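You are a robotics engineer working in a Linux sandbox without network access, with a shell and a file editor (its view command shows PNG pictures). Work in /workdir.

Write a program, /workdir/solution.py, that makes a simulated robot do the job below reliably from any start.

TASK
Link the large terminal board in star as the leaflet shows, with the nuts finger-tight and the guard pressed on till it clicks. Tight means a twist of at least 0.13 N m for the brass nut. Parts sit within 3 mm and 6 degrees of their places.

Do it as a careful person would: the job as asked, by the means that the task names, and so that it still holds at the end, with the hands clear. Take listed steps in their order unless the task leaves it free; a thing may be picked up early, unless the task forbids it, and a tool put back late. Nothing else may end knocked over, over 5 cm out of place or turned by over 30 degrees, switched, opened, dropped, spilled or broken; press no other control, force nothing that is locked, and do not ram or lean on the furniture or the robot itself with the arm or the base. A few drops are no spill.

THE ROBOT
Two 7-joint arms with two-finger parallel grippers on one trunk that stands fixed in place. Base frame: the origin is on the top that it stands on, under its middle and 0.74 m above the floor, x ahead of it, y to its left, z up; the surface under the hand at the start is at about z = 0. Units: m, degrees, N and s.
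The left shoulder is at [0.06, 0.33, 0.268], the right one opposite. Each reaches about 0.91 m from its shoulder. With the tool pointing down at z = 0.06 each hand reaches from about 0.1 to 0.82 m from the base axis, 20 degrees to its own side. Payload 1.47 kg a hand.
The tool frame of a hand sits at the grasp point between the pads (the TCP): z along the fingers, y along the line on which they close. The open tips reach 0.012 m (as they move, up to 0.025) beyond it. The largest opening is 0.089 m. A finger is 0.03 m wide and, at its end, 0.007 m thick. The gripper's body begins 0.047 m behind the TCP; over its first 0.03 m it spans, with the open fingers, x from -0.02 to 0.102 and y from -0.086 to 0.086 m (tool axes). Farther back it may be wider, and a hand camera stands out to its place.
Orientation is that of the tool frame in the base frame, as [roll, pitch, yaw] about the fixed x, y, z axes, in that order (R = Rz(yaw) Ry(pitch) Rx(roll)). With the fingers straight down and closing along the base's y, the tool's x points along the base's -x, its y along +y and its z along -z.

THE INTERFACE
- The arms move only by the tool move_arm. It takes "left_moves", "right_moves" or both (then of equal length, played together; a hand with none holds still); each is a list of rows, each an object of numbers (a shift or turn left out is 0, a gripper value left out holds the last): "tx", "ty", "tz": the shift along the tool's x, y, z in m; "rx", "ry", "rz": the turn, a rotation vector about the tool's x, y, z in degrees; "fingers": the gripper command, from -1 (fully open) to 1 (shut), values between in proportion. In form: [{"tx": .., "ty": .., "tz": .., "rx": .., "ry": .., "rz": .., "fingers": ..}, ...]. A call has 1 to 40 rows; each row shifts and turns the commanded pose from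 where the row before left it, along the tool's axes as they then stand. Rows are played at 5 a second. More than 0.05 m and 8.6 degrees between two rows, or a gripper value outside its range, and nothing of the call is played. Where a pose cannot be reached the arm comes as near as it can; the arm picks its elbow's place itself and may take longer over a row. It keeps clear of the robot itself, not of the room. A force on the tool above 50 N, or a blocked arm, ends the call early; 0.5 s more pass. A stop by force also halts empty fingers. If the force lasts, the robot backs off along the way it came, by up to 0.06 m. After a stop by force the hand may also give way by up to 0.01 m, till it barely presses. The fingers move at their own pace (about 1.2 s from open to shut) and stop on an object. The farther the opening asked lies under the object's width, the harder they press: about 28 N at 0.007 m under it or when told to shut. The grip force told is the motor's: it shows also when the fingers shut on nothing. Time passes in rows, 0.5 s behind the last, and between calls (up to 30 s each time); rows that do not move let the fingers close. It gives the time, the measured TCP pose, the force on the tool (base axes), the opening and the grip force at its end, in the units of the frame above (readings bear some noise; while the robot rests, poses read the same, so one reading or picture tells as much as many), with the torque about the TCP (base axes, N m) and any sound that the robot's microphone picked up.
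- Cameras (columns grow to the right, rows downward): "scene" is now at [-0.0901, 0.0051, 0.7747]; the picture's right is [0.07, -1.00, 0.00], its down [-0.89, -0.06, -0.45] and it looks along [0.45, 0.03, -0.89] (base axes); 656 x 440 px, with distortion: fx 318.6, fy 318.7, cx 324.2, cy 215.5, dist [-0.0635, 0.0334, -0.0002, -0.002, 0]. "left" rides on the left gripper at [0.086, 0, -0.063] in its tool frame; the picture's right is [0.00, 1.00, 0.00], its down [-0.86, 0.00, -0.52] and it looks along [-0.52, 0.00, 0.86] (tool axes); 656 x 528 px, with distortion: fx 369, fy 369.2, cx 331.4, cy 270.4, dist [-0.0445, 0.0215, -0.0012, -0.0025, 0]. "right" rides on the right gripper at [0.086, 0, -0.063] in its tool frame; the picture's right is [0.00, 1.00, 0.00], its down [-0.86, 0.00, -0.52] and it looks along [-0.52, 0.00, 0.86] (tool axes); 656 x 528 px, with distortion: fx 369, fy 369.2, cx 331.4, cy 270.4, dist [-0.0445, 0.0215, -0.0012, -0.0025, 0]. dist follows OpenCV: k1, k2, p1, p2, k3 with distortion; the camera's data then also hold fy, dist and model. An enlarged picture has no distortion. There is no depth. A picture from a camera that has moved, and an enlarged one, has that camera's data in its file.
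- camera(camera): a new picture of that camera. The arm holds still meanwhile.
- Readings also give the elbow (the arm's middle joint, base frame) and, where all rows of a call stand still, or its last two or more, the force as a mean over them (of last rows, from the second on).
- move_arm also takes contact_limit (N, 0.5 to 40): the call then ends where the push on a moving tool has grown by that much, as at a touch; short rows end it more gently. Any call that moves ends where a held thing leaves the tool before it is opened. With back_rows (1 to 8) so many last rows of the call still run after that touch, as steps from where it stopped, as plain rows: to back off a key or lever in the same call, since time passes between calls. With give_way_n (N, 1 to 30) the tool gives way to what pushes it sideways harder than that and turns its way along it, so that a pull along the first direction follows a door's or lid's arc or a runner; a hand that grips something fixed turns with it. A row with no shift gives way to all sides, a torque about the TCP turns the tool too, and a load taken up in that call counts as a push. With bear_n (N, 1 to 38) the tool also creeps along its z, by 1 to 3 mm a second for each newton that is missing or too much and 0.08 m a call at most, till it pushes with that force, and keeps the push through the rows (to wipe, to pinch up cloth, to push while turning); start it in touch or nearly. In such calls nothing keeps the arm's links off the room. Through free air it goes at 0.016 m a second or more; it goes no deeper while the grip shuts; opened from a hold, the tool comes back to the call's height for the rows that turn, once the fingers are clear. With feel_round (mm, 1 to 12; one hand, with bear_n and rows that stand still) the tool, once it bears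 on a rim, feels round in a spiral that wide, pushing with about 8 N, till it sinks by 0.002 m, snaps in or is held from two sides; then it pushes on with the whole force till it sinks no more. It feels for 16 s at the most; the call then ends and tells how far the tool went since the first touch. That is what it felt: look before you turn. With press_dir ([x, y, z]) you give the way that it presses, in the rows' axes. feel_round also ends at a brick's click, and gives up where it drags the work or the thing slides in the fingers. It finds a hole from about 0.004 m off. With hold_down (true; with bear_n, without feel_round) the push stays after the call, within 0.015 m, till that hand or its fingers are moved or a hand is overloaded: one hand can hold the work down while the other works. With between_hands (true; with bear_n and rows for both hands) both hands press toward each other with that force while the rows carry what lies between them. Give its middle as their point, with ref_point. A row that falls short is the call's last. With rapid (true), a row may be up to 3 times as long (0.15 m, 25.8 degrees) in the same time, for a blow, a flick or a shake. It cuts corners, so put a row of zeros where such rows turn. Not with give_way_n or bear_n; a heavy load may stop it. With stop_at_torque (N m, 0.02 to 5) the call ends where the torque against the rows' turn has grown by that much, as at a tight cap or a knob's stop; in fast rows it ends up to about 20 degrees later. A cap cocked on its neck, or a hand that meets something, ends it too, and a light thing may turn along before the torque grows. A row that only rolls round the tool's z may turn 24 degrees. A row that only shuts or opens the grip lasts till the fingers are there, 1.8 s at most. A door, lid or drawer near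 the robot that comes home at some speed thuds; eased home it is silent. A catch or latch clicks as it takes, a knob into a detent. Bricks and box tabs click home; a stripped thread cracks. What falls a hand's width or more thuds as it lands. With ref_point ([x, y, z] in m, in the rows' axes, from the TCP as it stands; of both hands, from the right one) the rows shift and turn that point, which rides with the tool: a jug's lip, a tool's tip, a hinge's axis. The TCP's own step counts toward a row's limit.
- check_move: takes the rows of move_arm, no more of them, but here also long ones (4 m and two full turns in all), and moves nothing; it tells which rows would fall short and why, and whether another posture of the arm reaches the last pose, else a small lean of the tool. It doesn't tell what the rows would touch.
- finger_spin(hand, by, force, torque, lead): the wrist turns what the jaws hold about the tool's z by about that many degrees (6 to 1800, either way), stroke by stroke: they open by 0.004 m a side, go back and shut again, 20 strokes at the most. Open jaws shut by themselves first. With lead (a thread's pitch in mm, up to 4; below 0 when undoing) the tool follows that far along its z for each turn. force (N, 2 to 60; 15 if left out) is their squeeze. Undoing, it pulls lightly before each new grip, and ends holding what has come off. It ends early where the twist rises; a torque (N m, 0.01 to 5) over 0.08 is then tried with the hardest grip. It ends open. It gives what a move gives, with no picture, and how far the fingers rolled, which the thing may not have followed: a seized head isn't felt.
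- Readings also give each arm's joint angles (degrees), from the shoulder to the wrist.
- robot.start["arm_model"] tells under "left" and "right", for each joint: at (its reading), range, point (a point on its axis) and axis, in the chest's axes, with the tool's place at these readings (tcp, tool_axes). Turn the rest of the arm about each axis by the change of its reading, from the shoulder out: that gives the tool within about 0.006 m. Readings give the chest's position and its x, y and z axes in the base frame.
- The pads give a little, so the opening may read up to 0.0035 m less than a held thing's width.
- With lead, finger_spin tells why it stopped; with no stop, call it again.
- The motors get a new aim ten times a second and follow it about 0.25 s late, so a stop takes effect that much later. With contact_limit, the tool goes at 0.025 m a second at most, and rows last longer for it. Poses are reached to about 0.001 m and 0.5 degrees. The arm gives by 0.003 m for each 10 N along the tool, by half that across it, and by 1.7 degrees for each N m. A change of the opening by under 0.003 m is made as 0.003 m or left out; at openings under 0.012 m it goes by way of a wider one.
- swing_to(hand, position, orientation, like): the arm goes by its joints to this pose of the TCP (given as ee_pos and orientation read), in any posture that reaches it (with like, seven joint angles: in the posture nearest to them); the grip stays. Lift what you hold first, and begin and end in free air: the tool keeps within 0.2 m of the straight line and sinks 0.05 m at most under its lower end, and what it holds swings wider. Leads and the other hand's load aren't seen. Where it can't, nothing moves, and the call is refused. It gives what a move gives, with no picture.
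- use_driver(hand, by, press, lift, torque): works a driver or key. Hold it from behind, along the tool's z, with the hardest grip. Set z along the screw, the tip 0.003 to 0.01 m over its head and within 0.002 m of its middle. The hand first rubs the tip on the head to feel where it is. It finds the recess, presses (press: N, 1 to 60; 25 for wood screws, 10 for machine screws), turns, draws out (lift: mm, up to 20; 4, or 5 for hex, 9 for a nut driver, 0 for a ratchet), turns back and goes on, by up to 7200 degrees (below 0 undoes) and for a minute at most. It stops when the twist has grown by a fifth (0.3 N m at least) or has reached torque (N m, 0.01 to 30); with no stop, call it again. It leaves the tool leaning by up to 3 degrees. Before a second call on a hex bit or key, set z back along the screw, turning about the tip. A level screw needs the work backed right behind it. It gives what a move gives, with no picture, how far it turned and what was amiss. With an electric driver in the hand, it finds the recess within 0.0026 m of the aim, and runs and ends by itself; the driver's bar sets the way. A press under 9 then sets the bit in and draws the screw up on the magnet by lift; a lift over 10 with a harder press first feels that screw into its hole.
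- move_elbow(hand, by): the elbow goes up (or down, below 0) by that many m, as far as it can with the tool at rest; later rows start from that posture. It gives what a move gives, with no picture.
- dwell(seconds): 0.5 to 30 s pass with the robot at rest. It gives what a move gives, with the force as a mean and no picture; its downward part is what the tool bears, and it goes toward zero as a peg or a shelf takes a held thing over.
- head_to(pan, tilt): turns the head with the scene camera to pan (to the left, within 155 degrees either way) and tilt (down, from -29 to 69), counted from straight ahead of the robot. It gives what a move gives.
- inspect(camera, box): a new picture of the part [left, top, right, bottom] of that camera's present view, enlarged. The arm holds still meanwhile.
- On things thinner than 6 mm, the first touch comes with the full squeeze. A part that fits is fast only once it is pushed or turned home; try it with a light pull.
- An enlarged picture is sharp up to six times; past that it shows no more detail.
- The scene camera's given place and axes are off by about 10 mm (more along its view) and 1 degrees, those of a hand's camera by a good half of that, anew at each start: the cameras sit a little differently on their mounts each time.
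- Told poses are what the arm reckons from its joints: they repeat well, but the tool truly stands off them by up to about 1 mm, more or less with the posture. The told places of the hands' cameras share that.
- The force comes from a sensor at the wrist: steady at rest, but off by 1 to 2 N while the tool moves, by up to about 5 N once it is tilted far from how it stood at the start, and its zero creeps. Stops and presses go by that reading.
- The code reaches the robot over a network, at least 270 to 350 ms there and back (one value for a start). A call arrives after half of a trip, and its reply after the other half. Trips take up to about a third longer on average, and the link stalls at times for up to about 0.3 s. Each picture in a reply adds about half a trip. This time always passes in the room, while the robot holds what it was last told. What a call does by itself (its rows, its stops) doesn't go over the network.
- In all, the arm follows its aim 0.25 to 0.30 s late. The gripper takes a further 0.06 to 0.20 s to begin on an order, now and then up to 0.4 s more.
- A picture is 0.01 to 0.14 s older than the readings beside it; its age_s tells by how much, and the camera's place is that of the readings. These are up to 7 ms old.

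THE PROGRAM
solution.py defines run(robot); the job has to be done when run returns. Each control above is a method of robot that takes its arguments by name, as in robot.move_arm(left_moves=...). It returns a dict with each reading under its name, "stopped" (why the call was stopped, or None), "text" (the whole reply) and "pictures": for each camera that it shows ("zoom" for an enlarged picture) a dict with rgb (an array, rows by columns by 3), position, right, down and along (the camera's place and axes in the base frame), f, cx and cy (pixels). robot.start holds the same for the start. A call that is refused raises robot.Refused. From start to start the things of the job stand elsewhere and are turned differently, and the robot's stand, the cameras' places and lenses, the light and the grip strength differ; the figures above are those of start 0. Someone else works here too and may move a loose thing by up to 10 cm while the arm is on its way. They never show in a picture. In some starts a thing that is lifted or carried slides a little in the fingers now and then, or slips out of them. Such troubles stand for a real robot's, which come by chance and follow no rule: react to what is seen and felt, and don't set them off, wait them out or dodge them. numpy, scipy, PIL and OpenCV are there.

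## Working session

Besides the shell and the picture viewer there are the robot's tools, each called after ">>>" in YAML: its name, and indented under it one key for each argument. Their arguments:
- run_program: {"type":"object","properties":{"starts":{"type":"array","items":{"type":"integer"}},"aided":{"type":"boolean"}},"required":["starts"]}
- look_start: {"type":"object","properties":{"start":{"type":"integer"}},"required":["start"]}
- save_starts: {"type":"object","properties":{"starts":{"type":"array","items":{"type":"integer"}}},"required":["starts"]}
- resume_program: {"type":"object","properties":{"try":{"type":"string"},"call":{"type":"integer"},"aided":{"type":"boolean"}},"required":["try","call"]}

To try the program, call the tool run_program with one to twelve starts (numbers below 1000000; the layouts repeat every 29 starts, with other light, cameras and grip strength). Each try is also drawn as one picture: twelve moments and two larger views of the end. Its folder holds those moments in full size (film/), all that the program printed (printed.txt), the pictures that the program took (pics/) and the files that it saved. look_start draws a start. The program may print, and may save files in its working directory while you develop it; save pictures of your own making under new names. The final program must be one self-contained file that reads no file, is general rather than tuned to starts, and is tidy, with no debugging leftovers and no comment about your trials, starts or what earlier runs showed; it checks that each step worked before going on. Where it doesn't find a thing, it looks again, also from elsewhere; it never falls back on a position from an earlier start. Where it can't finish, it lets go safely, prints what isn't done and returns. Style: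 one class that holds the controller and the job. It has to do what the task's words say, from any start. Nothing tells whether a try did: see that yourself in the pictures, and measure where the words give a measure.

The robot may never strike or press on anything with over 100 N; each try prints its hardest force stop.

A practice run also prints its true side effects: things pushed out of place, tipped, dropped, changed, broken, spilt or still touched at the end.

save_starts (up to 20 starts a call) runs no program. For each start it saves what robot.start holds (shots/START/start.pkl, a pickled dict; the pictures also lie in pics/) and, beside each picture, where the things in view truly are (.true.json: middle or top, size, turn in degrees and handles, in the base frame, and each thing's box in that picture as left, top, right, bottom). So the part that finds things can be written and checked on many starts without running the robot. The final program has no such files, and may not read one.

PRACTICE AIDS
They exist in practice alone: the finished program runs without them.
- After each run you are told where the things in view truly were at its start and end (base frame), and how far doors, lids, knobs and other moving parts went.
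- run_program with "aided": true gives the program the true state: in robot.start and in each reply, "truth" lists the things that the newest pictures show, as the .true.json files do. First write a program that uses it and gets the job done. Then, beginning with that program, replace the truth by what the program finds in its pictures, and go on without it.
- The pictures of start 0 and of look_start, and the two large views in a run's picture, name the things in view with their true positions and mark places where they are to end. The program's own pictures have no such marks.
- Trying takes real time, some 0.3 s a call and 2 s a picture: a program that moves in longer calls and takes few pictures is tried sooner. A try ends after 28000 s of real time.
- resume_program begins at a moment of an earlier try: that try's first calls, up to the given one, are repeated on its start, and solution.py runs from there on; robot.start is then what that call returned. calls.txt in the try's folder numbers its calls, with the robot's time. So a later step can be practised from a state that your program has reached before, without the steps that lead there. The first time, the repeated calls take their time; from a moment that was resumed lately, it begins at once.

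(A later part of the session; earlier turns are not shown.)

```bash
cd /workdir && cat src/40_bench.py src/50_take.py
```

```text
    # ------------------------------------------------------ knowing the bench

    @staticmethod
    def bounds(kind):
        return np.outer(PARTS[kind]["size"], (-0.5, 0.5)).ravel()

    def parts(self):
        """The loose and the fitted parts, each with its pose."""
        return [*self.loose, *((kind, self.board @ place) for kind, place in self.fitted)]

    def solids(self, without=None):
        """All that is known to stand on the bench, as boxes with their frames."""
        return ([(self.board, box) for box in BOARD_SOLIDS] + self.furniture
                + [(pose, box) for kind, pose in self.stands for box in PARTS[kind]["stand"]]
                + [(pose, self.bounds(kind)) for kind, pose in self.parts() if pose is not without])

    def obstacles(self, part):
        """The solids in the surroundings of a part, with the foot of the robot's camera pole."""
        solids = self.solids(without=part) + [(np.eye(4), box) for box in CAMERA_POLE]
        return [solid for solid in solids if self.box_distance(part[:3, 3], *solid) < 260]

    def find_furniture(self):
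        """Finds the board and the leaflet with the scene camera, turning the head if need be."""
        for turn in (None, (0, 58), (-20, 58), (20, 58)):
            if turn:
                self.call("head_to", pan=turn[0], tilt=turn[1])
            view = self.look("scene")
            self.board = self.find_board(view)
            if self.board is not None:
                self.furniture = [(self.pose(self.board[0, 3]), box) for box in BACK_WALL]
                leaflet = self.find_leaflet(view)
                if leaflet is not None:
                    self.furniture.append((leaflet, LEAFLET_SHEET))
                    return
        raise RuntimeError("the board or the leaflet is not to be seen")

    def hover(self, point, z, twist, back=0.0):
        """Takes the open hand over a point, or short of it on the camera's side; tells whether it got there."""
        goal = self.around(self.side, *self.polar(self.side, self.pose(*point)), z, twist) @ self.pose(-back)
        stops = self.route(self.side, goal, min(z, TRAVEL_HEIGHT))
        return stops is not None and not self.move(self.side, *stops, gap=FULL_GAP)

    def calibrate(self):
        """Looks at the board's marks from several sides to fix the board and the seat of the hand's camera."""
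        sign, views = SIDES[self.side], []
        for x, y, z, twist in ((0, 0, 165, -100), (0, 0, 165, 0), (0, 0, 165, 100), (-25, 40, 125, 40),
                               (25, -20, 140, -50), (0, 20, 190, 60)):
            if self.hover(self.apply(self.board, (x, y * sign, 0)), z, twist * sign):
                views.append(self.look(self.side))
            if len(views) >= 4:
                start = self.board, self.mount_error[self.side]
                for turn in (0, 180):
                    self.board, self.mount_error[self.side] = start[0] @ self.pose(yaw=turn), start[1]
                    if self.fit_views(views):
                        return
                self.board, self.mount_error[self.side] = start
        raise RuntimeError(f"the {self.side} hand's camera does not make out the board's marks")

    def fit_views(self, views):
        spread, sightings = ((15, 15, 1e-3, 3), (6, 6, 6, 0.8, 0.8, 0.8)), []
        for view in views:
            sightings.append((view, *self.sight_marks(view, self.board, 30)))
            self.adjust(sightings, *spread)
        sightings = [(view, *self.sight_marks(view, self.board, 2)) for view in views]
        return sum(len(places) for _, places, _ in sightings) >= 22 and self.adjust(sightings, *spread) < 0.6

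    def fix_board(self, view):
        """Corrects the board's pose for the arm's present posture."""
        sighting = (view, *self.sight_marks(view, self.board, 3))
        if len(sighting[1]) >= 2:
            self.adjust([sighting], (1, 1, 0.5, 0.3))

    def hints(self, view, kind):
        """Points where a view suggests a part, leaving out the board, the leaflet and what cannot be the one sought."""
        known = [(self.board, box) for box in BOARD_SOLIDS[1:]] + [(self.board @ p, self.bounds(k)) for k, p in self.fitted]
        known += [(pose, self.bounds(other) * 1.15) for other, pose in self.loose if other != kind or kind in self.astray]
        return self.spot(view, kind, known + self.furniture[-1:])

    def enter(self, kind, pose):
        self.forget(kind, pose, 14 + PARTS[kind]["size"][1] / 4)
        self.loose.append((kind, pose))

    def forget(self, kind, pose, within=0.01):
        self.loose = [part for part in self.loose if part[0] != kind or np.linalg.norm((part[1] - pose)[:3, 3]) > within]

    def lose(self, kind, pose):
        """Notes that a part may now lie anyhow, somewhere near a pose."""
        self.astray[kind] = pose[:3, 3]
        self.forget(kind, pose)

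    def notice(self, view, kind, near=None):
        """Enters the upright parts of a kind that a view shows; with a point, only the nearest. Gives their poses."""
        wanted = sum(step[0] == kind for step in STEPS) - sum(done == kind for done, _ in self.fitted)
        points, found = self.hints(view, kind)[:wanted + 3], []
        if near is not None:
            points, wanted = [near] + sorted(points, key=lambda point: np.linalg.norm(point - near)), 1
        size = PARTS[kind]["size"]
        for point in points:
            if len(found) < wanted and all(self.box_distance(point, pose, self.bounds(kind)) > 6 for pose in found):
                quality, pose = self.match(self.enlarge(view, point, 0.9 * max(size) + 4), kind, point)
                if quality > 0.45:
                    found.append(pose)
                    self.enter(kind, pose)
                    if "stand" in PARTS[kind] and pose[2, 3] > size[2] / 2 + 3:
                        self.stands = [s for s in self.stands if np.linalg.norm((s[1] - pose)[:3, 3]) > 28] + [(kind, pose)]
        return found

    def overviews(self):
        """Views of the bench: from the scene camera, then from both hands in several directions."""
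        self.use(None)
        view = self.look("scene")
        close = self.enlarge(view, self.board[:3, 3], 100)
        self.adjust([(close, *self.sight_marks(close, self.board, 30))], (1e-3,) * 4, (6, 6, 10, 0.7, 0.7, 0.7))
        self.loose = [part for part in self.loose if part[0] in self.astray]
        for kind in PARTS:
            if kind not in self.astray:
                self.notice(view, kind)
        yield view
        for side, twist in itertools.product(SIDES, (0, 60, 120, -60, -120)):
            self.use(side)
            if self.hover(self.apply(self.board, (-60, 0, 0)), 280, twist):
                yield self.look(side)

    def sides_near(self, pose, loyalty=150):
        return sorted(SIDES, key=lambda side: self.polar(side, pose)[0] - loyalty * (side == self.side))

    def circle(self, point, radius, back=30):
        """Views of the surroundings of a point from all round; none if the hands cannot get round it."""
        for side in self.sides_near(self.pose(*point)):
            self.use(side)
            views, way = [], -1 if self.twist(side, self.hand(side)) > 0 else 1
            for twist in (-135, -45, 45, 135, 90, 0, -90):
                if len(views) < 4 and self.hover(point, TRAVEL_HEIGHT, way * twist, back):
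                    views.append(self.enlarge(self.look(side), point, radius))
            if len(views) >= 3:
                return views
        return []

    def study(self, kind, point):
        """The pose of a part that lies anyhow near a point, if looks from all round and closer looks both show one."""
        views, solids, size = self.circle(point, np.inf), self.solids(), PARTS[kind]["size"]
        guesses = self.guess_poses(views, kind, point, solids) if views else []
        fits = [self.refine(views, kind, guess, False, (3, 3, 3, 8, 8, 8), 1.2) for guess in guesses]
        resting = [(share, pose) for share, pose in fits for outline in [self.apply(pose, self.shapes[kind][:, 0])]
                   if min(self.distance(outline, solids).min(), outline[:, 2].min()) < 4]
        pose = max(resting, key=lambda fit: fit[0])[1] if resting else None
        if pose is None or self.agreement(views, kind, pose) < 0.45:
            return None
        views = self.circle(pose[:3, 3], 0.6 * max(size) + 10, 25 + min(size)) or views
        _, pose = max((self.refine(views, kind, pose @ self.pose(yaw=yaw, roll=roll), False, (2, 2, 2, 8, 8, 8), 0.8)
                       for yaw in range(0, PARTS[kind]["period"], 20 if kind == "nut" else 180) for roll in (0, 180)),
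                      key=lambda fit: fit[0])
        if kind == "guard":
            pose = self.turn_guard(views, pose)
        elif kind != "barrier" and pose[2, 2] < 0:
            pose = pose @ self.pose(roll=180)
        return pose if self.agreement(views, kind, pose) > 0.56 else None

    def find_waiting(self, kind):
        """The pose of an upright loose part, looked for from more and more places; of several, the one nearest to
        the board. None if there is none."""
        for view in itertools.chain([None], self.overviews()):
            if view is not None and view["camera"] != "scene":
                self.notice(view, kind)
            poses = [pose for other, pose in self.loose if other == kind
                     and all(np.linalg.norm((pose - missed)[:3, 3]) > 10 for missed, _ in self.failures)]
            if poses:
                return min(poses, key=lambda pose: np.linalg.norm((pose - self.board)[:2, 3]))
        return None

    def find_astray(self, kind):
        """The pose of a part that may lie anyhow: where it was lost, where its colour shows, or on the board."""
        last = self.astray.setdefault(kind, self.board[:3, 3])
        on_board, studied = self.apply(self.board, [(0, 60, 0), (0, -60, 0)]), []
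        for points in itertools.chain([[last]], ([*self.hints(view, kind)[:3], *on_board] for view in self.overviews())):
            for point in points:
                if all(np.linalg.norm((point - other)[:2]) > 45 for other in studied):
                    studied.append(point)
                    pose = self.study(kind, point)
                    if pose is not None:
                        del self.astray[kind]
                        self.enter(kind, pose)
                        return pose
        raise RuntimeError(f"no {kind} is to be seen")

    # ------------------------------------------------- taking and laying down

    def placings(self, kind, part, grip):
        """Hand poses for one grip on a part, each with the way up from it, a cost and how much the pads cover.
        The fingertips stay above the bench, or above whatever the part rests on."""
        length, width, height = grip["size"]
        tips = self.box_points((-15, 15, -width / 2 - 10, width / 2 + 10, -TIP, -TIP))
        underside = self.apply(part, self.shapes[kind][:, 0])[:, 2].min()
        for yaw, flip in itertools.product(range(0, 180, PARTS[kind]["period"]), (0, 180)):
            frame = part @ self.pose(yaw=yaw + grip["turn"][0], roll=grip["turn"][1])
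            level = frame @ self.pose(pitch=np.degrees(np.arctan2(frame[2, 0], frame[2, 2]))) @ self.pose(yaw=flip)
            face = self.apply(frame, self.box_points((-length / 2, length / 2, 0, 0, -height / 2, height / 2), 0.9))
            for lean, shift in itertools.product(LEANS, grip["shifts"]) if self.tilt(level) < 40 else ():
                deepest = level @ self.pose(shift, 0, grip["tip"] + 15 * abs(np.sin(np.radians(lean))), 0, lean) @ self.pose(z=TIP)
                depth = self.apply(deepest, tips)[:, 2].min() - 0.6
                for lift in {max(0, floor - depth) for floor in (0, underside * (underside > 2))}:
                    pose = self.pose(*level[:3, 2] * lift / level[2, 2]) @ deepest
                    pad = self.apply(np.linalg.inv(pose), face)
                    covered = ((np.abs(pad[:, 0]) < 15) & (pad[:, 2] > -TIP)).sum()
                    if covered and (not grip["fits"] or self.tilt(np.linalg.inv(part) @ pose) < MOST_TILT):
                        cost = grip["cost"] + abs(lean) + abs(shift) / 3 + 2 * lift + self.tilt(level) * (2 if grip["fits"] else 1)
                        yield pose, level[:3, 2], cost, covered

    def grasps(self, kind, part, side):
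        """Ways for a hand to take a part, the best first: cost, pose, way up, opening and grip."""
        solids, out = self.obstacles(part), []
        for grip in GRIPS[kind]:
            placings = list(self.placings(kind, part, grip))
            most = max((placing[3] for placing in placings), default=0)
            for pose, up, cost, covered in placings:
                twist, wrist = self.twist(side, pose), self.polar(side, pose @ self.pose(z=250))[0]
                if covered < 0.4 * most or abs(twist) > 155 or wrist < 165:
                    continue
                cost += 30 * (1 - covered / most) + 1.5 * max(0, 212 - wrist) + abs(twist) / 25
                cost += abs(twist - self.twist(side, self.hand(side))) / 25
                cost += 45 * sum(np.linalg.norm((pose - other)[:3, 3]) < 20 and pose[:3, 1] @ other[:3, 1] > 0.9
                                 for _, other in self.failures)
                for slack in (12, 5):
                    gap = grip["size"][1] + slack
                    fingers, body = self.clearance([pose, self.pose(*35 * up) @ pose, self.pose(*70 * up) @ pose], gap, solids)
                    risk = 5 * max(0, 6 - fingers) + 3 * max(0, 20 - body) + CRAMPED * (min(fingers, body) < 0.7) + 2 * (12 - slack)
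                    out.append(dict(cost=cost + risk, pose=pose, up=up, gap=gap, grip=grip))
                    if fingers > 3:
                        break
        return sorted(out, key=lambda grasp: grasp["cost"])

    def plan_grasp(self, kind, part, seat, loyalty):
        """Chooses a hand and a grasp, and adds to it the way to a pose above it and aside, to look from.
        None if there is no grasp."""
        grasps = {}
        for (floor, ceiling), side in itertools.product(((0, CRAMPED), (CRAMPED, 400)), self.sides_near(part, loyalty)):
            if side not in grasps:
                grasps[side] = self.grasps(kind, part, side)
            for grasp in [grasp for grasp in grasps[side] if floor <= grasp["cost"] < ceiling][:30]:
                self.use(side)
                if grasp["grip"]["fits"] and not self.seatings(kind, np.linalg.inv(grasp["pose"]) @ part, grasp["grip"], seat, 0):
                    continue
                above = self.pose(*75 * grasp["up"]) @ grasp["pose"]
                aside = max((above @ self.pose(y=y) for y in (-20, 20)), key=lambda pose: self.polar(side, pose)[0])
                stops = self.route(side, aside, onward=[above, grasp["pose"]])
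                if stops:
                    return dict(grasp, stops=stops, above=above)
        return None

    def drags(self, kind, part):
        """Ways to press on a low-lying part with the shut fingers and draw it into the open, the best first:
        cost, hand pose and shift."""
        solids, outline = self.obstacles(part), self.apply(part, self.shapes[kind][:, 0])
        ways, stuck = [], min(0, self.distance(outline, solids).min())
        for heading in np.radians(np.arange(0, 360, 15) + self.coords(self.board)[3]) if outline[:, 2].min() < 12 else ():
            steps = [self.pose(length * np.cos(heading), length * np.sin(heading)) for length in (4, 10, 20, 32, 45)]
            room = [self.distance(self.apply(step, outline), solids).min() for step in steps]
            if min(room) > stuck - 0.7 and room[-1] > 5:
                ways.append((-min(room[-1], 30) - min(room[2], 15), steps))
        out, surface = [], self.apply(part, self.box_points(self.bounds(kind), 3))
        spots = self.apply(part, np.array(list(itertools.product((-0.33, 0, 0.33), repeat=3))) * PARTS[kind]["size"])
        for spot, yaw in itertools.product(np.unique(spots[:, :2] // 3, axis=0) * 3 + 1.5, range(0, 360, 90)):
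            pose = self.pose(*spot, 0, self.coords(self.board)[3] + yaw)
            under = self.apply(np.linalg.inv(pose), surface)
            pose = self.raised(pose, under[(np.abs(under[:, :2]) < (15, 7)).all(axis=1), 2].max() + TIP - 1)
            if abs(self.twist(self.side, pose)) > 155 or self.polar(self.side, pose)[0] < 200:
                continue
            for merit, steps in sorted(ways, key=lambda way: way[0])[:3]:
                fingers, body = self.clearance([pose, self.raised(pose, 35), *(step @ pose for step in steps[1:])], 0, solids)
                cost = merit + pose[2, 3] + np.linalg.norm(spot - part[:2, 3]) / 3 + 4 * max(0, 6 - fingers)
                cost += abs(self.twist(self.side, pose)) / 25 + 30 * sum(np.linalg.norm(pose - other) < 8 for _, other in self.failures)
                if fingers > 1 and body > 8:
                    out.append((cost, pose, steps[-1]))
        return sorted(out, key=lambda drag: drag[0])

    def drag(self, kind, part):
        """Draws a hemmed-in part into the open with the fingertips; tells whether there was a way to try it."""
        side = self.side
        for _, pose, shift in self.drags(kind, part)[:20]:
            stops = self.route(side, self.raised(pose, 60), onward=[pose, shift @ pose])
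            if stops:
                if not self.move(side, *stops, gap=0) and self.lower(side, self.raised(pose, -8), 12, 3):
                    self.move(side, shift @ self.hand(side), step=3, bear_n=4)
                self.rise(side)
                self.failures.append((part, pose))
                self.lose(kind, part)
                return True
        return False

    def holding(self):
        """Whether the jaws are still kept apart by the part that they took."""
        return self.held is not None and self.gap(self.side) > max(self.held["grip"]["size"][1] - 10, 0) + 1.5

    def lift(self, kind, part):
        """Lifts the part that was just taken, first drawing it away from the arm's foot if it lies close to that.
        Tells whether it came freely."""
        hand = self.hand(self.side)
        outward = self.apply(part, self.box_points(self.bounds(kind), 10))[:, :2] - self.shoulder[self.side]
        nearest = min(outward, key=np.linalg.norm)
        away = self.pose(*nearest * max(0, 88 / np.linalg.norm(nearest) - 1))
        stops = self.raised(hand, 2), away @ self.raised(hand, 4), away @ self.raised(hand, 22)
        return not self.move(self.side, *stops, contact_limit=20)

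    def poised(self, grasp):
        """Whether the hand is about at the end of the way to a grasp."""
        off = self.coords(np.linalg.inv(self.hand(self.side)) @ grasp["stops"][-1])
        return np.linalg.norm(off[:3]) < 30 and np.linalg.norm(off[3:]) < 14

    def take(self, kind, part, grasp):
        """Goes down to a grasp, shuts the jaws and lifts; tells whether the part is in the hand."""
        side, width = self.side, grasp["grip"]["size"][1]
        if not self.poised(grasp) and self.move(side, *grasp["stops"], gap=FULL_GAP):
            return False
        self.move(side, grasp["above"], gap=grasp["gap"])
        touched = self.lower(side, grasp["pose"], 14, 8, grasp["up"])
        x, y, z, _, pitch, _ = self.coords(np.linalg.inv(self.hand(side)) @ grasp["pose"])
        if not touched and np.linalg.norm([x, y, z]) < 2.5:
            hold = self.pose(x, 0, z, 0, pitch) @ np.linalg.inv(grasp["pose"]) @ part
            hold = max((hold @ self.pose(yaw=yaw) for yaw in range(0, 360, PARTS[kind]["period"])), key=lambda h: h[1, 1])
            if -2.9 < self.set_gap(side, width - 10) - width < 1.2 and self.lift(kind, part):
                self.forget(kind, part)
                self.held = dict(kind=kind, pose=hold, grip=grasp["grip"])
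                return True
            self.set_gap(side, grasp["gap"])
        self.move(side, grasp["above"])
        return False

    def close_in(self, kind, seat):
        """Finds a part and makes sure of its pose from close by. Gives the pose and a grasp, each None if there is none."""
        part = None if kind in self.astray else self.find_waiting(kind)
        if part is None:
            part = self.find_astray(kind)
            return part, self.plan_grasp(kind, part, seat, 150)
        for looks in range(4):
            grasp = self.plan_grasp(kind, part, seat, 1000 if looks else 150)
            if grasp is None:
                self.lose(kind, part)
                return None, None
            if looks and self.poised(grasp):
                return part, grasp
            self.forget(kind, part)
            stopped = self.move(self.side, *grasp["stops"], gap=FULL_GAP)
            seen = [] if stopped else self.notice(self.look(self.side), kind, part[:3, 3])
            if not seen:
                break
            part = seen[0]
        self.failures.append((part, grasp["pose"]))
        return None, None

    def pick(self, kind, seat):
        """Takes a part and lifts it. One that is hemmed in is first drawn clear; if a grasp fails, others are tried."""
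        self.failures = []
        for attempt in range(12):
            part, grasp = self.close_in(kind, seat)
            if part is None or (grasp is None or grasp["cost"] >= CRAMPED and attempt % 3 < 2) and self.drag(kind, part):
                continue
            if grasp:
                if self.take(kind, part, grasp):
                    return
                self.failures.append((part, grasp["pose"]))
            self.lose(kind, part)
        raise RuntimeError(f"the {kind} could not be picked up")

    def held_points(self, hand):
        return self.apply(hand @ self.held["pose"], self.shapes[self.held["kind"]][:, 0])

    def carrying_height(self, goal):
        """The height of the hand at which the held part passes over the board, on its way to a hand pose."""
        hang = max(hand[2, 3] - self.held_points(hand)[:, 2].min() for hand in (self.hand(self.side), np.eye(4), goal))
        top = max([61] + [place[2, 3] + PARTS[kind]["size"][2] / 2 for kind, place in self.fitted])
        return max(hang, TIP) + top + 24

    def let_go(self):
        self.set_gap(self.side, self.held["grip"]["size"][1] + 9)
        self.held = None

    def laying_pose(self):
        """The hand's tilt and height that lay the held part on the bench, as near to a good way to rest as can be."""
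        options = []
        for (axis, cost), limit in itertools.product(PARTS[self.held["kind"]]["rests"], (MOST_TILT, 40, 28)):
            up = self.held["pose"][:3, :3] @ axis
            needed, about = np.degrees(np.arccos(np.clip(up[2], -1, 1))), np.array([up[1], -up[0], 0])
            hand = np.eye(4)
            hand[:3, :3] = Rotation.from_rotvec(about * min(needed, limit) / (np.linalg.norm(about) + 1e-9), degrees=True).as_matrix()
            lowest = self.apply(hand, np.vstack(self.hand_points(self.held["grip"]["size"][1] + 9)))[:, 2].min()
            bottom = self.held_points(hand)[:, 2].min()
            fall = max(0, bottom - lowest + 0.5)
            options.append((cost + needed - 0.8 * min(needed, limit) + 2 * fall, self.raised(hand, fall - bottom)))
        return min(options, key=lambda option: option[0])[1]

    def laying_route(self):
        """Stops that bring the held part over a free spot of the bench, along the arm if it can be, and the hand pose
        that lays it there; None if there is no such spot."""
        side, tilted = self.side, self.laying_pose()
        solids = self.solids() + [(np.eye(4), box) for box in CAMERA_POLE]
        spots = [self.around(side, distance, bearing, 0) for distance in (290, 350, 410, 470) for bearing in range(-90, 91, 10)]
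        spots = [spot for spot in spots if spot[0, 3] > 110 and abs(spot[1, 3]) < 450 and self.distance(spot[:3, 3], solids) > 85]
        spots.sort(key=lambda spot: np.linalg.norm((spot - self.hand(side))[:2, 3]))
        heading = np.degrees(np.arctan2(*(tilted @ self.held["pose"])[1::-1, 0]))
        for yaws, spot in itertools.product(((0, 180), (45, -45, 135, -135), (90, -90)), spots[:10]):
            goals = [spot @ self.pose(yaw=yaw - heading) @ tilted for yaw in yaws]
            for goal in sorted(goals, key=lambda pose: abs(self.twist(side, pose))):
                back = goal @ self.pose(z=45)
                if self.polar(side, goal @ self.pose(z=290))[0] > 250 and min(self.clearance([goal, back], 60, solids)) > 10:
                    stops = self.route(side, self.raised(goal, 45), self.carrying_height(goal), [goal, back])
                    if stops:
                        return stops, goal
        return None

    def lay_down(self):
        """Lays the held part on a free spot of the bench or, if none is in reach, on whatever is under it."""
        side, kind = self.side, self.held["kind"]
        stops, goal = self.laying_route() or ([self.hand(side)], self.raised(self.hand(side), TIP - self.hand(side)[2, 3]))
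        if not self.move(side, *stops):
            self.lower(side, goal, 10, 3)
        self.lose(kind, self.hand(side) @ self.held["pose"])
        self.let_go()
        self.move(side, self.hand(side) @ self.pose(z=45), step=12)
```

```bash
cd /workdir && cat src/60_fit.py src/9*.py
```

```text
    # ----------------------------------------------------------- fitting a part

    def seatings(self, kind, hold, grip, seat, room):
        """The turns of a seat that leave the fingers some room with a part so held, by the twist that they need."""
        goals = [(self.board @ seat @ self.pose(yaw=yaw) @ np.linalg.inv(hold), seat @ self.pose(yaw=yaw))
                 for yaw in range(0, 360, PARTS[kind]["period"])]
        goals.sort(key=lambda goal: abs(self.twist(self.side, goal[0])))
        return [turned for goal, turned in goals
                for fingers, body in [self.clearance([goal], grip["size"][1] + 9, self.solids())] if fingers > room and body > room + 5]

    def carry(self, seat):
        """Brings the held part over its seat. Gives the seat, turned to suit the hand; None if it did not get there."""
        side, kind, hold = self.side, self.held["kind"], self.held["pose"]
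        for seat in self.seatings(kind, hold, self.held["grip"], seat, -3):
            goal = self.board @ seat @ np.linalg.inv(hold)
            height = self.carrying_height(goal)
            over = self.raised(goal, height - goal[2, 3])
            stops = self.route(side, over, height, [goal])
            if stops:
                # Lengthwise to the box's wall the link could fall into the gap behind it, so it is turned first.
                turned = self.pose(*(stops[0] - over)[:3, 3]) @ over
                if kind == "link" and self.reachable(side, [stops[0], turned, *stops[1:], goal]):
                    stops.insert(1, turned)
                if self.move(side, *stops):
                    return None
                self.move(side, self.raised(goal, PARTS[kind]["entry"] + 16), contact_limit=5)
                return seat if self.holding() else None
        return None

    def check_hold(self, view):
        """Corrects the held part's pose where the hand's camera clearly shows that it slid down or tipped."""
        kind, hand = self.held["kind"], self.hand(self.side)
        expected = hand @ self.held["pose"]
        view = self.enlarge(view, expected[:3, 3], 0.5 * max(PARTS[kind]["size"]) + 10)
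        order = [0, 1, 2, 3, 4, 5] if abs(self.held["pose"][1, 1]) > 0.7 else [1, 0, 2, 3, 5, 4]
        aside, down = [-0.6, 0, 0.6], np.arange(-16, 3, 0.5)
        choices = []
        for margin, axes in ((0, ([-1, 0, 1], aside, [-1, 0, 1], [0], [0], [0])),
                             (0.05, ([0], aside, down, [0], [0], [0])),
                             (0.2, (np.arange(-4, 4.1, 0.5), aside, down, [0], np.arange(-9, 10, 1.5), [0]))):
            for start in self.scan(view, kind, expected, False, [axes[i] for i in order], 0.5):
                share, pose = self.refine([view], kind, start, False, (0.6, 0.6, 0.6, 0.3, 0.5, 0.5), 0.5)
                change = self.coords(np.linalg.inv(expected) @ pose) * [len(axes[i]) > 3 for i in order]
                choices.append((max(share, 0.3) - margin, change))
        self.held["pose"] = self.held["pose"] @ self.pose(*max(choices, key=lambda choice: choice[0])[1])

    def insert(self, seat):
        """Lowers the held part onto its seat, feeling for it if it meets a rim; tells whether it got there."""
        side, spec = self.side, PARTS[self.held["kind"]]
        slack = min(0.6 * spec["entry"], 5.5)
        for _ in range(3):
            view = self.look(side)
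            self.fix_board(view)
            self.check_hold(view)
            goal = self.board @ seat @ np.linalg.inv(self.held["pose"])
            self.lower(side, self.raised(goal, -2), spec["entry"] + 2, spec["push"])
            if self.holding() and slack < self.hand(side)[2, 3] - goal[2, 3] < spec["entry"] + 8:
                down = -(self.hand(side) @ TOOL_TO_HAND)[2, :3]
                self.play(side, [{}] * 10, bear_n=14, feel_round=3, press_dir=list(down))
            short = self.hand(side)[2, 3] - goal[2, 3]
            if not self.holding() or short <= slack:
                return self.holding()
            self.move(side, self.raised(self.hand(side), 8), self.raised(goal, max(spec["entry"] + 16, short + 8)))
        return False

    def upright(self, place, period):
        """The upright hand pose with the fingertips at a place on the board that needs the least twist."""
        poses = [self.board @ place @ self.pose(z=TIP, yaw=yaw) for yaw in range(0, 360, period)]
        return min(poses, key=lambda pose: abs(self.twist(self.side, pose)))

    def seen_at(self, kind, place):
        """Looks at a place on the board, if need be from several sides. Gives the pose of the part that stands on or
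        straight over it, relative to the place; None if there is none."""
        side = self.side
        self.rise(side)
        self.move(side, self.hand(side), gap=FULL_GAP)
        for twist in (None, -50, 50):
            if twist is None or self.hover(self.apply(self.board, place[:3, 3]), 170, twist):
                view = self.look(side)
                self.fix_board(view)
                pose = self.board @ place
                view = self.enlarge(view, pose[:3, 3], 0.9 * max(PARTS[kind]["size"]) + 4)
                axes = ([0], [0], np.arange(-3, 18, 0.5), range(0, 60, 5) if kind == "nut" else [0], [0], [0])
                share, found = max((self.refine([view], kind, start, True, (0.5, 0.5, 2, 3, 1, 1), 0.5)
                                    for start in self.scan(view, kind, pose, True, axes, 0.5)), key=lambda fit: fit[0])
                if share > 0.55:
                    return np.linalg.inv(pose) @ found
        return None

    def spin_nut(self, nut, most):
        """Turns the nut on its stud, by a number of degrees at the most; gives the turn, and whether it ended tight."""
        side = self.side
        grip = self.upright(self.pose(*nut[:3, 3] - (0, 0, 2), yaw=self.coords(nut)[3]), 60)
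        off = self.coords(np.linalg.inv(self.hand(side)) @ grip)
        if np.linalg.norm(off[3:]) > 5 or np.linalg.norm(off[:3]) > 15:
            self.rise(side, grip[2, 3] + 16)
            self.move(side, self.raised(grip, max(16, self.hand(side)[2, 3] - grip[2, 3])), gap=PARTS["nut"]["size"][1] + 9)
        self.lower(side, grip, 10, 5)
        turned = 0.0
        for _ in range(6):
            if abs(turned) > abs(most) - 60:
                break
            stopped = self.call("finger_spin", hand=side, by=float(np.clip(most - turned, -1080, 1080)),
                                lead=float(np.sign(most)) * THREAD_PITCH, torque=TIGHT if most > 0 else 3 * TIGHT)
            turned += np.sign(most) * abs(float(re.search(r"fingers rolled: (-?[\d.]+)", self.reading["text"]).group(1)))
            if stopped:
                return turned, "torque asked" in self.reading["text"]
        return turned, False

    def screw_home(self, place, nut):
        """Runs the nut down until it is tight on the link; a nut that jams on the way is undone. Tells whether it is home."""
        for _ in range(3):
            due = 360 * (nut - place)[2, 3] / THREAD_PITCH
            turned, tight = self.spin_nut(nut, due + 900)
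            found = self.seen_at("nut", place)
            if tight and (abs(turned - due) < 300 or found is not None and found[2, 3] < 1.2):
                return True
            if found is None:
                return False
            nut = place @ found
            if tight:
                self.spin_nut(nut, -360 * (PARTS["nut"]["release"] - found[2, 3]) / THREAD_PITCH - 450)
                self.set_gap(self.side, PARTS["nut"]["size"][1] + 9)
                return False
        return False

    def press_home(self, kind, place, forces):
        """Presses on a part's top with the shut fingers, harder each time; tells whether it clicked or stands home."""
        side, self.heard = self.side, []
        top = self.upright(place @ self.pose(z=PARTS[kind]["size"][2] / 2 + np.interp(0, *TIP_REACH) - TIP), 180)
        self.rise(side, top[2, 3] + 35)
        self.move(side, self.raised(top, 35), gap=0)
        for force in (*forces, None):
            touched = self.lower(side, self.raised(top, -3), 6, 3)
            proud = self.hand(side)[2, 3] - top[2, 3]
            if not touched or proud > 9:
                return False
            if proud < 1.0 and (kind != "guard" or self.heard or force is None):
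                return True
            if force:
                self.play(side, [{}] * 10, bear_n=force)
                self.move(side, self.raised(self.hand(side), 14))
        return False

    def fasten(self, kind, place, seat):
        """Screws or presses home the part that was just set on its seat; tells whether it now sits in its place."""
        if kind == "nut":
            return self.screw_home(place, seat)
        if kind != "link" and not self.press_home(kind, place, (30, 36) if kind == "guard" else (15, 22)):
            return False
        found = self.seen_at(kind, place)
        return found is not None and found[2, 3] < 5 and self.tilt(found) < 4

    def fit(self, kind, place):
        """Does one step of the leaflet, starting over with the part wherever it ends up if something goes wrong."""
        entrance = self.raised(place, PARTS[kind]["release"])
        for _ in range(9):
            self.pick(kind, entrance)
            seat = self.carry(entrance) if self.held["grip"]["fits"] else None
            if seat is not None and self.insert(seat):
                self.let_go()
                if self.fasten(kind, place, seat):
                    self.fitted.append((kind, place))
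                    return
            if self.holding():
                self.lay_down()
            else:
                self.held = None
                self.lose(kind, self.hand(self.side))
        raise RuntimeError(f"the {kind} could not be fitted")

    def work(self):
        for side in SIDES:
            self.park(side)
        self.find_furniture()
        for side in SIDES:
            self.use(side)
            self.calibrate()
        for kind, place in STEPS:
            self.fit(kind, self.pose(*place))

    def withdraw(self):
        """Lets go of what is still held, on the bench, and takes the hands clear."""
        if self.holding():
            self.lay_down()
        self.use(None)

    def run(self):
        for stage in (self.work, self.withdraw):
            try:
                stage()
            except (RuntimeError, self.robot.Refused) as trouble:
                print(f"Stopped: {trouble}.")
        missing = [kind for kind, _ in STEPS[len(self.fitted):]]
        print("Not fitted: " + ", ".join(missing) + "." if missing else "The board is linked in star.")


# ---------------------------------------------------------------- development wrapper
import pickle, traceback, time as _time
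np.set_printoptions(precision=1, suppress=True, linewidth=250)
KIND = {'star link': 'link', 'brass nut': 'nut', 'phase barrier': 'barrier', 'finger guard': 'guard'}
LOG = open('log.txt', 'w')
def log(*a): print(*a, file=LOG, flush=True)
class Spy:
    def __init__(s, robot):
        s.r = robot; s.start = robot.start; s.Refused = robot.Refused; s.n = 0; s.truth = robot.start.get('truth') or []; s.job = None; s.t = 0; s.npic = 0
    def __getattr__(s, name):
        def f(**k):
            r = getattr(s.r, name)(**k); s.n += 1
            if r.get('truth'): s.truth = r['truth']
            if name == 'camera' and k['camera'] == 'scene': s.scene_truth = r.get('truth') or []
            if name in ('camera', 'inspect'):
                log(f'  #{s.n} {name} {k}'); return r
            if name == 'check_move':
                if 'every row' not in r['text']: log(f'  #{s.n} check: no')
                return r
            side = k.get('hand') or ('left' if 'left_moves' in k else 'right')
            kk = {a: (len(b) if a.endswith('moves') else b) for a, b in k.items() if a not in ('position', 'orientation', 'like', 'hand', 'press_dir')}
            j = s.job; j.reading = r; s.t = r['time']
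            extra = [l[:170] for l in r['text'].split('\n') if not re.match(r'(time|left_|right_|chest|head pan|truth|left joints|right joints)', l) and l.strip()]
            log(f'  #{s.n} t{r["time"]:.0f} {name} {side[0]} {list(kk.values())[:1]} {dict(list(kk.items())[1:]) or ""}', j.coords(j.hand(side)), 'F', j.force(side), 'g%.1f' % j.gap(side), extra or '')
            return r
        return f
def true_err(job, kind, pose):
    T = [t for t in job.robot.truth if KIND.get(t['name']) == kind]
    if not T: return ''
    t = min(T, key=lambda t: np.linalg.norm(np.array(t['centre']) * 1000 - pose[:3, 3])); c = job.coords(pose)
    return f"err {c[:3] - np.array(t['centre']) * 1000} yaw {job.wrap(c[3] - t['yaw'] - 90 * (kind == 'barrier'), PARTS[kind]['period']):.1f} tilt {t['tilt']}"
def short(job, v):
    if isinstance(v, np.ndarray): return str(job.coords(v)) if v.shape == (4, 4) else str(v)
    if isinstance(v, dict): return v.get('camera', '{}')
    if isinstance(v, (list, tuple)): return '[' + ', '.join(short(job, x) for x in v[:4]) + ']'
    if isinstance(v, float): return '%.2f' % v
    return str(v)
def trace(name, enter=False):
    old = getattr(StarLinker, name)
    def f(job, *a, **k):
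        if enter: log(f'> {name}', *[short(job, x) for x in a])
        if name == 'study': job._q = []
        was = job.held and job.held['pose']; nl = len(job.loose)
        t = _time.process_time(); r = old(job, *a, **k); more = ''
        if name == 'match': more = true_err(job, a[1], r[1])
        if name == 'check_hold': more = 'moved ' + short(job, np.linalg.inv(was) @ job.held['pose']) + ' ' + true_err(job, job.held['kind'], job.hand(job.side) @ job.held['pose'])
        if name in ('fix_board', 'calibrate', 'find_furniture'): more = 'board ' + short(job, job.board) + ' mount ' + (short(job, job.mount_error[job.side]) if job.side else '')
        if name == 'study': more = ('' if r is None else true_err(job, a[0], r)) + ' q ' + str(np.round(job.__dict__.get('_q', []), 2).tolist()[-3:])
        if name == 'plan_grasp': g = r; more = 'none' if g is None else f"{job.side} cost {g['cost']:.0f} gap {g['gap']} grip {GRIPS[a[0]].index(g['grip'])} {short(job, g['pose'])}"
        if name == 'refine':
            job._last = r[0]; return r
        if name == 'agreement': job._q.append(r); return r
        if name == 'drags': log('< drags', len(r), *([('%.0f' % r[0][0]), short(job, r[0][1]), r[0][2][:2, 3]] if r else [])); return r
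        if name == 'seen_at': more = 'q %.2f' % job._last
        if name in ('fit', 'lay_down'): more = str([(KIND[t['name']], t['centre'], t['yaw'], t['tilt']) for t in job.robot.truth if KIND.get(t['name']) == (a[0] if a else '')])
        log(f'< {name}', *([] if enter else [short(job, x) for x in a if isinstance(x, str)]), '=', '' if name == 'plan_grasp' else short(job, r), more, '(%.1fs)' % (_time.process_time() - t))
        return r
    setattr(StarLinker, name, f)
for n in ('fit', 'pick', 'carry', 'insert', 'screw_home', 'press_home', 'study', 'lay_down'): trace(n, True)
for n in ('match', 'check_hold', 'fix_board', 'calibrate', 'find_furniture', 'plan_grasp', 'seen_at', 'take', 'spin_nut', 'refine', 'laying_pose', 'agreement', 'drags'): trace(n)
def run(robot):
    spy = Spy(robot); job = spy.job = StarLinker(spy)
    try: job.run()
    except Exception: print(traceback.format_exc()[-700:]); log(traceback.format_exc())
    print('t', spy.t, 'calls', spy.n, 'astray', list(job.astray))
def _fasten(job, kind, place, seat, old=StarLinker.fasten):
    if kind in ('nut', 'guard'): job.rise(job.side); return True
    return old(job, kind, place, seat)
StarLinker.fasten = _fasten
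STEPS[-1] = ('guard', (STUD_ROW, 0, 54.5, 90))
import random
DROP_KINDS = ('link', 'nut', 'barrier', 'guard')
def _carry(job, seat, old=StarLinker.carry):
    kind = job.held['kind']; done = job.__dict__.setdefault('_dropped', [])
    if kind not in DROP_KINDS or done.count(kind) >= (2 if kind == 'nut' else 1): return old(job, seat)
    done.append(kind); rnd = random.Random(int(job.board[0, 3] * 1000) + len(done)); play = job.play
    def dropping(side, rows, **o):
        job.play = play
        i = int(len(rows) * rnd.uniform(0.1, 0.75)); rows = rows[:i + 2]; rows[i].update(job.jaws(job.held['grip']['size'][1] + 14))
        play(side, rows); job.set_gap(side, 0); log('DROPPED', kind, i)
        return 'dropped'
    job.play = dropping
    r = old(job, seat); job.play = play
    return r
StarLinker.carry = _carry
def _fit(job, kind, place, old=StarLinker.fit):
    n = len(job.fitted)
    if n < SKIP: job.fitted.append((kind, place)); return
    if n >= UPTO: raise RuntimeError('dev end')
    if n == SKIP and LOST: next(job.overviews()); job.loose = [p for p in job.loose if p[0] != kind or np.linalg.norm(p[1][:2, 3] - LOST[:2]) > 40]; job.astray[kind] = np.array(LOST, float)
    old(job, kind, place)
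StarLinker.fit = _fit
SKIP, UPTO, LOST = 0, 1, None
```

View /workdir/runs/018_start37/pics/153_left.png

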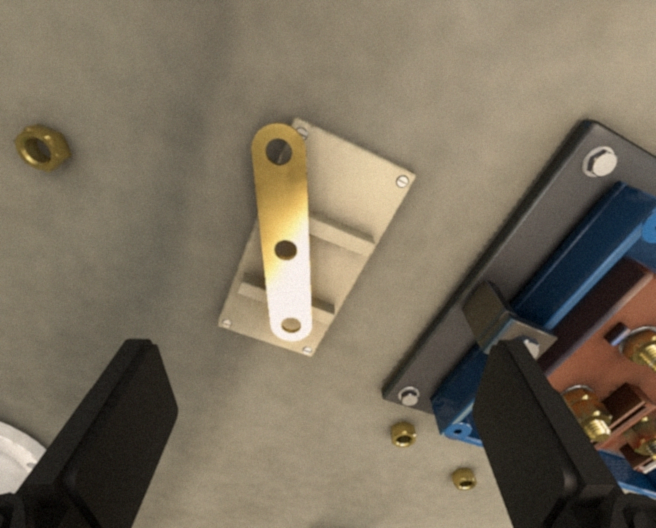

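```bash
cd /workdir && ls runs | tail -20 && grep -v "^  #" runs/018_start37/log.txt | head -60; cat tmp/ed.py; cat tmp/ev.py; cat tmp/off.py
```

```text
015_start65
015_start66
015_start68
015_start69
015_start72
015_start75
015_start77
016_start13
016_start27
016_start28
016_start3
017_start30
017_start31
017_start33
017_start34
017_start36
017_start37
017_start39
017_start40
018_start37
< find_furniture = None board [368. -48.   0.   0.   0.   0.] mount  (2.0s)
< calibrate = None board [359.8 -50.2   0.    0.    0.    0. ] mount [ 2.1  4.5  4.4 -0.1 -0.1 -0.2] (0.6s)
< calibrate = None board [359.2 -49.3   0.   -0.2   0.    0. ] mount [ 7.7 -4.5  5.8  0.2 -0.2  0.4] (0.6s)
> fit link [22.5  0.  45.5 90.   0.   0. ]
> pick link [22.5  0.  50.5 90.   0.   0. ]
< match guard = [0.67, [ 174.8 -278.7   15.5    5.     0.     0. ]] err [-1.2  0.3 -0.5] yaw -0.0 tilt 0 (0.2s)
< match link = [0.91, [348.3 173.   17.5  24.2   0.    0. ]] err [ 0.3  1.  -0.5] yaw 0.2 tilt 0 (0.5s)
< match barrier = [0.90, [ 293.4 -307.7   30.    -0.6    0.     0. ]] err [-1.6  0.3  0. ] yaw -0.6 tilt 0 (0.2s)
< match barrier = [0.93, [ 293.5 -251.6   30.    -0.7    0.     0. ]] err [-1.5  0.4  0. ] yaw -0.7 tilt 0 (0.2s)
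< match nut = [0.83, [344.8 288.1   5.   29.4   0.    0. ]] err [0.8 1.1 0. ] yaw -0.6 tilt 0 (0.1s)
< match nut = [0.79, [232.9  40.1   5.   26.5   0.    0. ]] err [-0.1  1.1  0. ] yaw -1.5 tilt 0 (0.1s)
< match nut = [0.10, [362.2 140.    5.   58.1   0.    0. ]] err [  18.2 -147.     0. ] yaw 28.1 tilt 0 (0.1s)
< match nut = [0.01, [  0.3 617.7   5.   -8.1   0.    0. ]] err [-343.7  330.7    0. ] yaw 21.9 tilt 0 (0.1s)
< match nut = [0.06, [329.3 161.2   5.   25.1   0.    0. ]] err [ -14.7 -125.8    0. ] yaw -4.9 tilt 0 (0.1s)
< match nut = [0.06, [411.5 614.9   5.   53.4   0.    0. ]] err [ 67.5 327.9   0. ] yaw 23.4 tilt 0 (0.1s)
< plan_grasp link =  left cost 17 gap 34 grip 0 [ 348.3  173.    34.  -155.8    0.     0. ] (0.6s)
< match link = [0.33, [346.3 176.2  17.5  18.    0.    0. ]] err [-1.7  4.2 -0.5] yaw -6.0 tilt 0 (0.5s)
< match link = [0.35, [344.5 184.3  17.5   7.4   0.    0. ]] err [-3.5 12.3 -0.5] yaw -16.6 tilt 0 (0.5s)
< match link = [0.22, [211.8  -6.6   1.5  63.7   0.    0. ]] err [-136.2 -178.6  -16.5] yaw 39.7 tilt 0 (0.5s)
< match guard = [0.69, [ 174.9 -278.5   15.5    5.     0.     0. ]] err [-1.1  0.5 -0.5] yaw -0.0 tilt 0 (0.2s)
< match link = [0.92, [348.5 173.1  17.5  24.2   0.    0. ]] err [ 0.5  1.1 -0.5] yaw 0.2 tilt 0 (0.5s)
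< match barrier = [0.90, [ 293.4 -307.3   30.    -0.6    0.     0. ]] err [-1.6  0.7  0. ] yaw -0.6 tilt 0 (0.2s)
< match barrier = [0.94, [ 293.6 -251.3   30.    -0.6    0.     0. ]] err [-1.4  0.7  0. ] yaw -0.6 tilt 0 (0.2s)
< match nut = [0.85, [344.9 288.2   5.   29.8   0.    0. ]] err [0.9 1.2 0. ] yaw -0.2 tilt 0 (0.1s)
< match nut = [0.81, [233.1  40.2   5.   27.3   0.    0. ]] err [0.1 1.2 0. ] yaw -0.7 tilt 0 (0.2s)
< match nut = [0.06, [329.5 161.3   5.   25.3   0.    0. ]] err [ -14.5 -125.7    0. ] yaw -4.7 tilt 0 (0.2s)
< match nut = [0.08, [360.8 140.2   5.   57.1   0.    0. ]] err [  16.8 -146.8    0. ] yaw 27.1 tilt 0 (0.1s)
< match nut = [0.01, [ -6.6 617.7   5.   59.9   0.    0. ]] err [-350.6  330.7    0. ] yaw 29.9 tilt 0 (0.1s)
< match nut = [0.06, [406.  614.6   5.   30.    0.    0. ]] err [ 62.  327.6   0. ] yaw 0.0 tilt 0 (0.1s)
< match link = [0.82, [347.6 172.2  17.5  24.4   0.    0. ]] err [-0.4  0.2 -0.5] yaw 0.4 tilt 0 (0.5s)
< match link = [0.68, [348.  171.8  17.5  24.5   0.    0. ]] err [-0.  -0.2 -0.5] yaw 0.5 tilt 0 (0.5s)
< match link = [0.84, [347.9 172.3  17.5  24.4   0.    0. ]] err [-0.1  0.3 -0.5] yaw 0.4 tilt 0 (0.5s)
< match link = [0.84, [348.2 172.2  17.5  24.4   0.    0. ]] err [ 0.2  0.2 -0.5] yaw 0.4 tilt 0 (0.5s)
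< match link = [0.92, [348.5 172.7  17.5  24.2   0.    0. ]] err [ 0.5  0.7 -0.5] yaw 0.2 tilt 0 (0.4s)
< match link = [0.77, [348.  172.5  17.5  24.3   0.    0. ]] err [-0.   0.5 -0.5] yaw 0.3 tilt 0 (0.4s)
< match link = [0.91, [347.6 172.4  17.5  24.2   0.    0. ]] err [-0.4  0.4 -0.5] yaw 0.2 tilt 0 (0.5s)
> study link [359.2 -49.3   0. ]
< study = None  q [0.38] (9.9s)
< match guard = [0.68, [ 174.9 -278.5   15.5    5.     0.     0. ]] err [-1.1  0.5 -0.5] yaw -0.0 tilt 0 (0.2s)
< match barrier = [0.89, [ 293.4 -307.3   30.    -0.6    0.     0. ]] err [-1.6  0.7  0. ] yaw -0.6 tilt 0 (0.2s)
< match barrier = [0.92, [ 293.6 -251.3   30.    -0.6    0.     0. ]] err [-1.4  0.7  0. ] yaw -0.6 tilt 0 (0.2s)
< match nut = [0.85, [344.9 288.3   5.   29.8   0.    0. ]] err [0.9 1.3 0. ] yaw -0.2 tilt 0 (0.2s)
< match nut = [0.80, [233.1  40.2   5.   27.    0.    0. ]] err [0.1 1.2 0. ] yaw -1.0 tilt 0 (0.1s)
< match nut = [0.06, [329.5 161.3   5.   84.5   0.    0. ]] err [ -14.5 -125.7    0. ] yaw -5.5 tilt 0 (0.2s)
< match nut = [0.63, [201.  -37.    5.   56.7   0.    0. ]] err [-1.  1. -0.] yaw -0.3 tilt 0 (0.2s)
> study link [359.4  10.7   0. ]
< study = None  q [0.36] (10.2s)
> study link [ 359.  -109.3    0. ]
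< study = None  q [0.4] (10.1s)
def sub(f, a, b):
    f='/workdir/src/'+f+'.py'; s=open(f).read(); assert s.count(a)==1, (f,s.count(a),a); open(f,'w').write(s.replace(a,b))
def redef(f, name, text, upto=None):
    """replace method(s) from def name up to the next def (or def upto)"""
    import re
    f='/workdir/src/'+f+'.py'; s=open(f).read(); i=s.index(f'    def {name}(')
    if upto: j=s.index(f'    def {upto}(')
    else:
        m=re.search(r'\n\n    (def |@|# --)',s[i:]); j=i+m.start()+2 if m else len(s)
    open(f,'w').write(s[:i]+text.strip('\n')+'\n'+('\n' if j<len(s) else '')+s[j:])
import sys,re
# usage: ev.py run [first] [n]: events of a log
L=open(f'/workdir/runs/{sys.argv[1]}/log.txt').read().split('\n')
out=[f'{i}:'+re.sub(r'\s+',' ',l)[:190] for i,l in enumerate(L) if (re.match(r'[<>D]',l) and not re.search(r'fix_board|calibrate|match|> carry|> insert|< pick|> pick|> study|furnit|> press|> lay|laying|< lay',l)) or 'stopped in' in l and 'changed' not in l]
a=int(sys.argv[2]) if len(sys.argv)>2 else 0; n=int(sys.argv[3]) if len(sys.argv)>3 else 40
print('\n'.join(out[a:a+n])); print(len(out))
import sys,pickle,cv2,time,numpy as np
sys.path.insert(0,'/workdir'); import build
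np.set_printoptions(precision=2,suppress=True,linewidth=200)
src=build.expand('00_head')+build.expand('01_const')+'class V:\n'+''.join(build.expand(n) for n in ('10_geom','20_motion','30_vision','35_fallen'))
exec(compile(src,'/tmp/vis.py','exec')); open('/tmp/vis.py','w').write(src)
class Q: gl=60.5;gw=15.5;gh=15.5;cz=5;cx=5;lr=11;lh=5.5;nr=8.4;ni=6.5;nc=9.8;nz=4;nb=4
class R:
    def camera(s,camera): return {'pictures':{camera:s.pic}}
    def inspect(s,camera,box): return {'pictures':{'zoom':s.pic}}
def make():
    v=V(); v.robot=R(); v.mount_error={c:np.eye(4) for c in('scene','left','right')}; v.marks=v.make_marks(); v.shapes=v.make_shapes(); return v
def view(v,pic,cam): v.robot.pic=pic; return v.look(cam)
def mont(ims,cols,out,w=656,h=528):
    ims=[cv2.resize(np.uint8(np.clip(i,0,255))[:,:,::-1],(w,h),interpolation=cv2.INTER_AREA) for i in ims]
    while len(ims)%cols: ims.append(np.zeros_like(ims[0]))
    cv2.imwrite(out,np.vstack([np.hstack(ims[i:i+cols]) for i in range(0,len(ims),cols)]))
def overlay(v,vw,kind,pose,pad=0.75,rest=True,txt=''):
    P=v.edge_pairs(vw,kind,pose,rest)[:,0]; uv=v.project(vw,v.apply(pose,P)); c=(uv.max(0)+uv.min(0))/2; h=int(np.ptp(uv,axis=0).max()*pad)+4
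    k=160/h; M=np.array([[k,0,160-k*c[0]],[0,k,160-k*c[1]]]); im=cv2.warpAffine(vw['rgb'],M,(320,320),flags=cv2.INTER_CUBIC).clip(0,255).astype(np.uint8)
    for p in uv@M[:,:2].T+M[:,2]: cv2.circle(im,(int(round(p[0])),int(round(p[1]))),1,(255,0,255),-1)
    cv2.putText(im,txt,(3,14),0,.45,(255,255,0),1); return im
KIND={'star link':'link','brass nut':'nut','phase barrier':'barrier','finger guard':'guard'}
```

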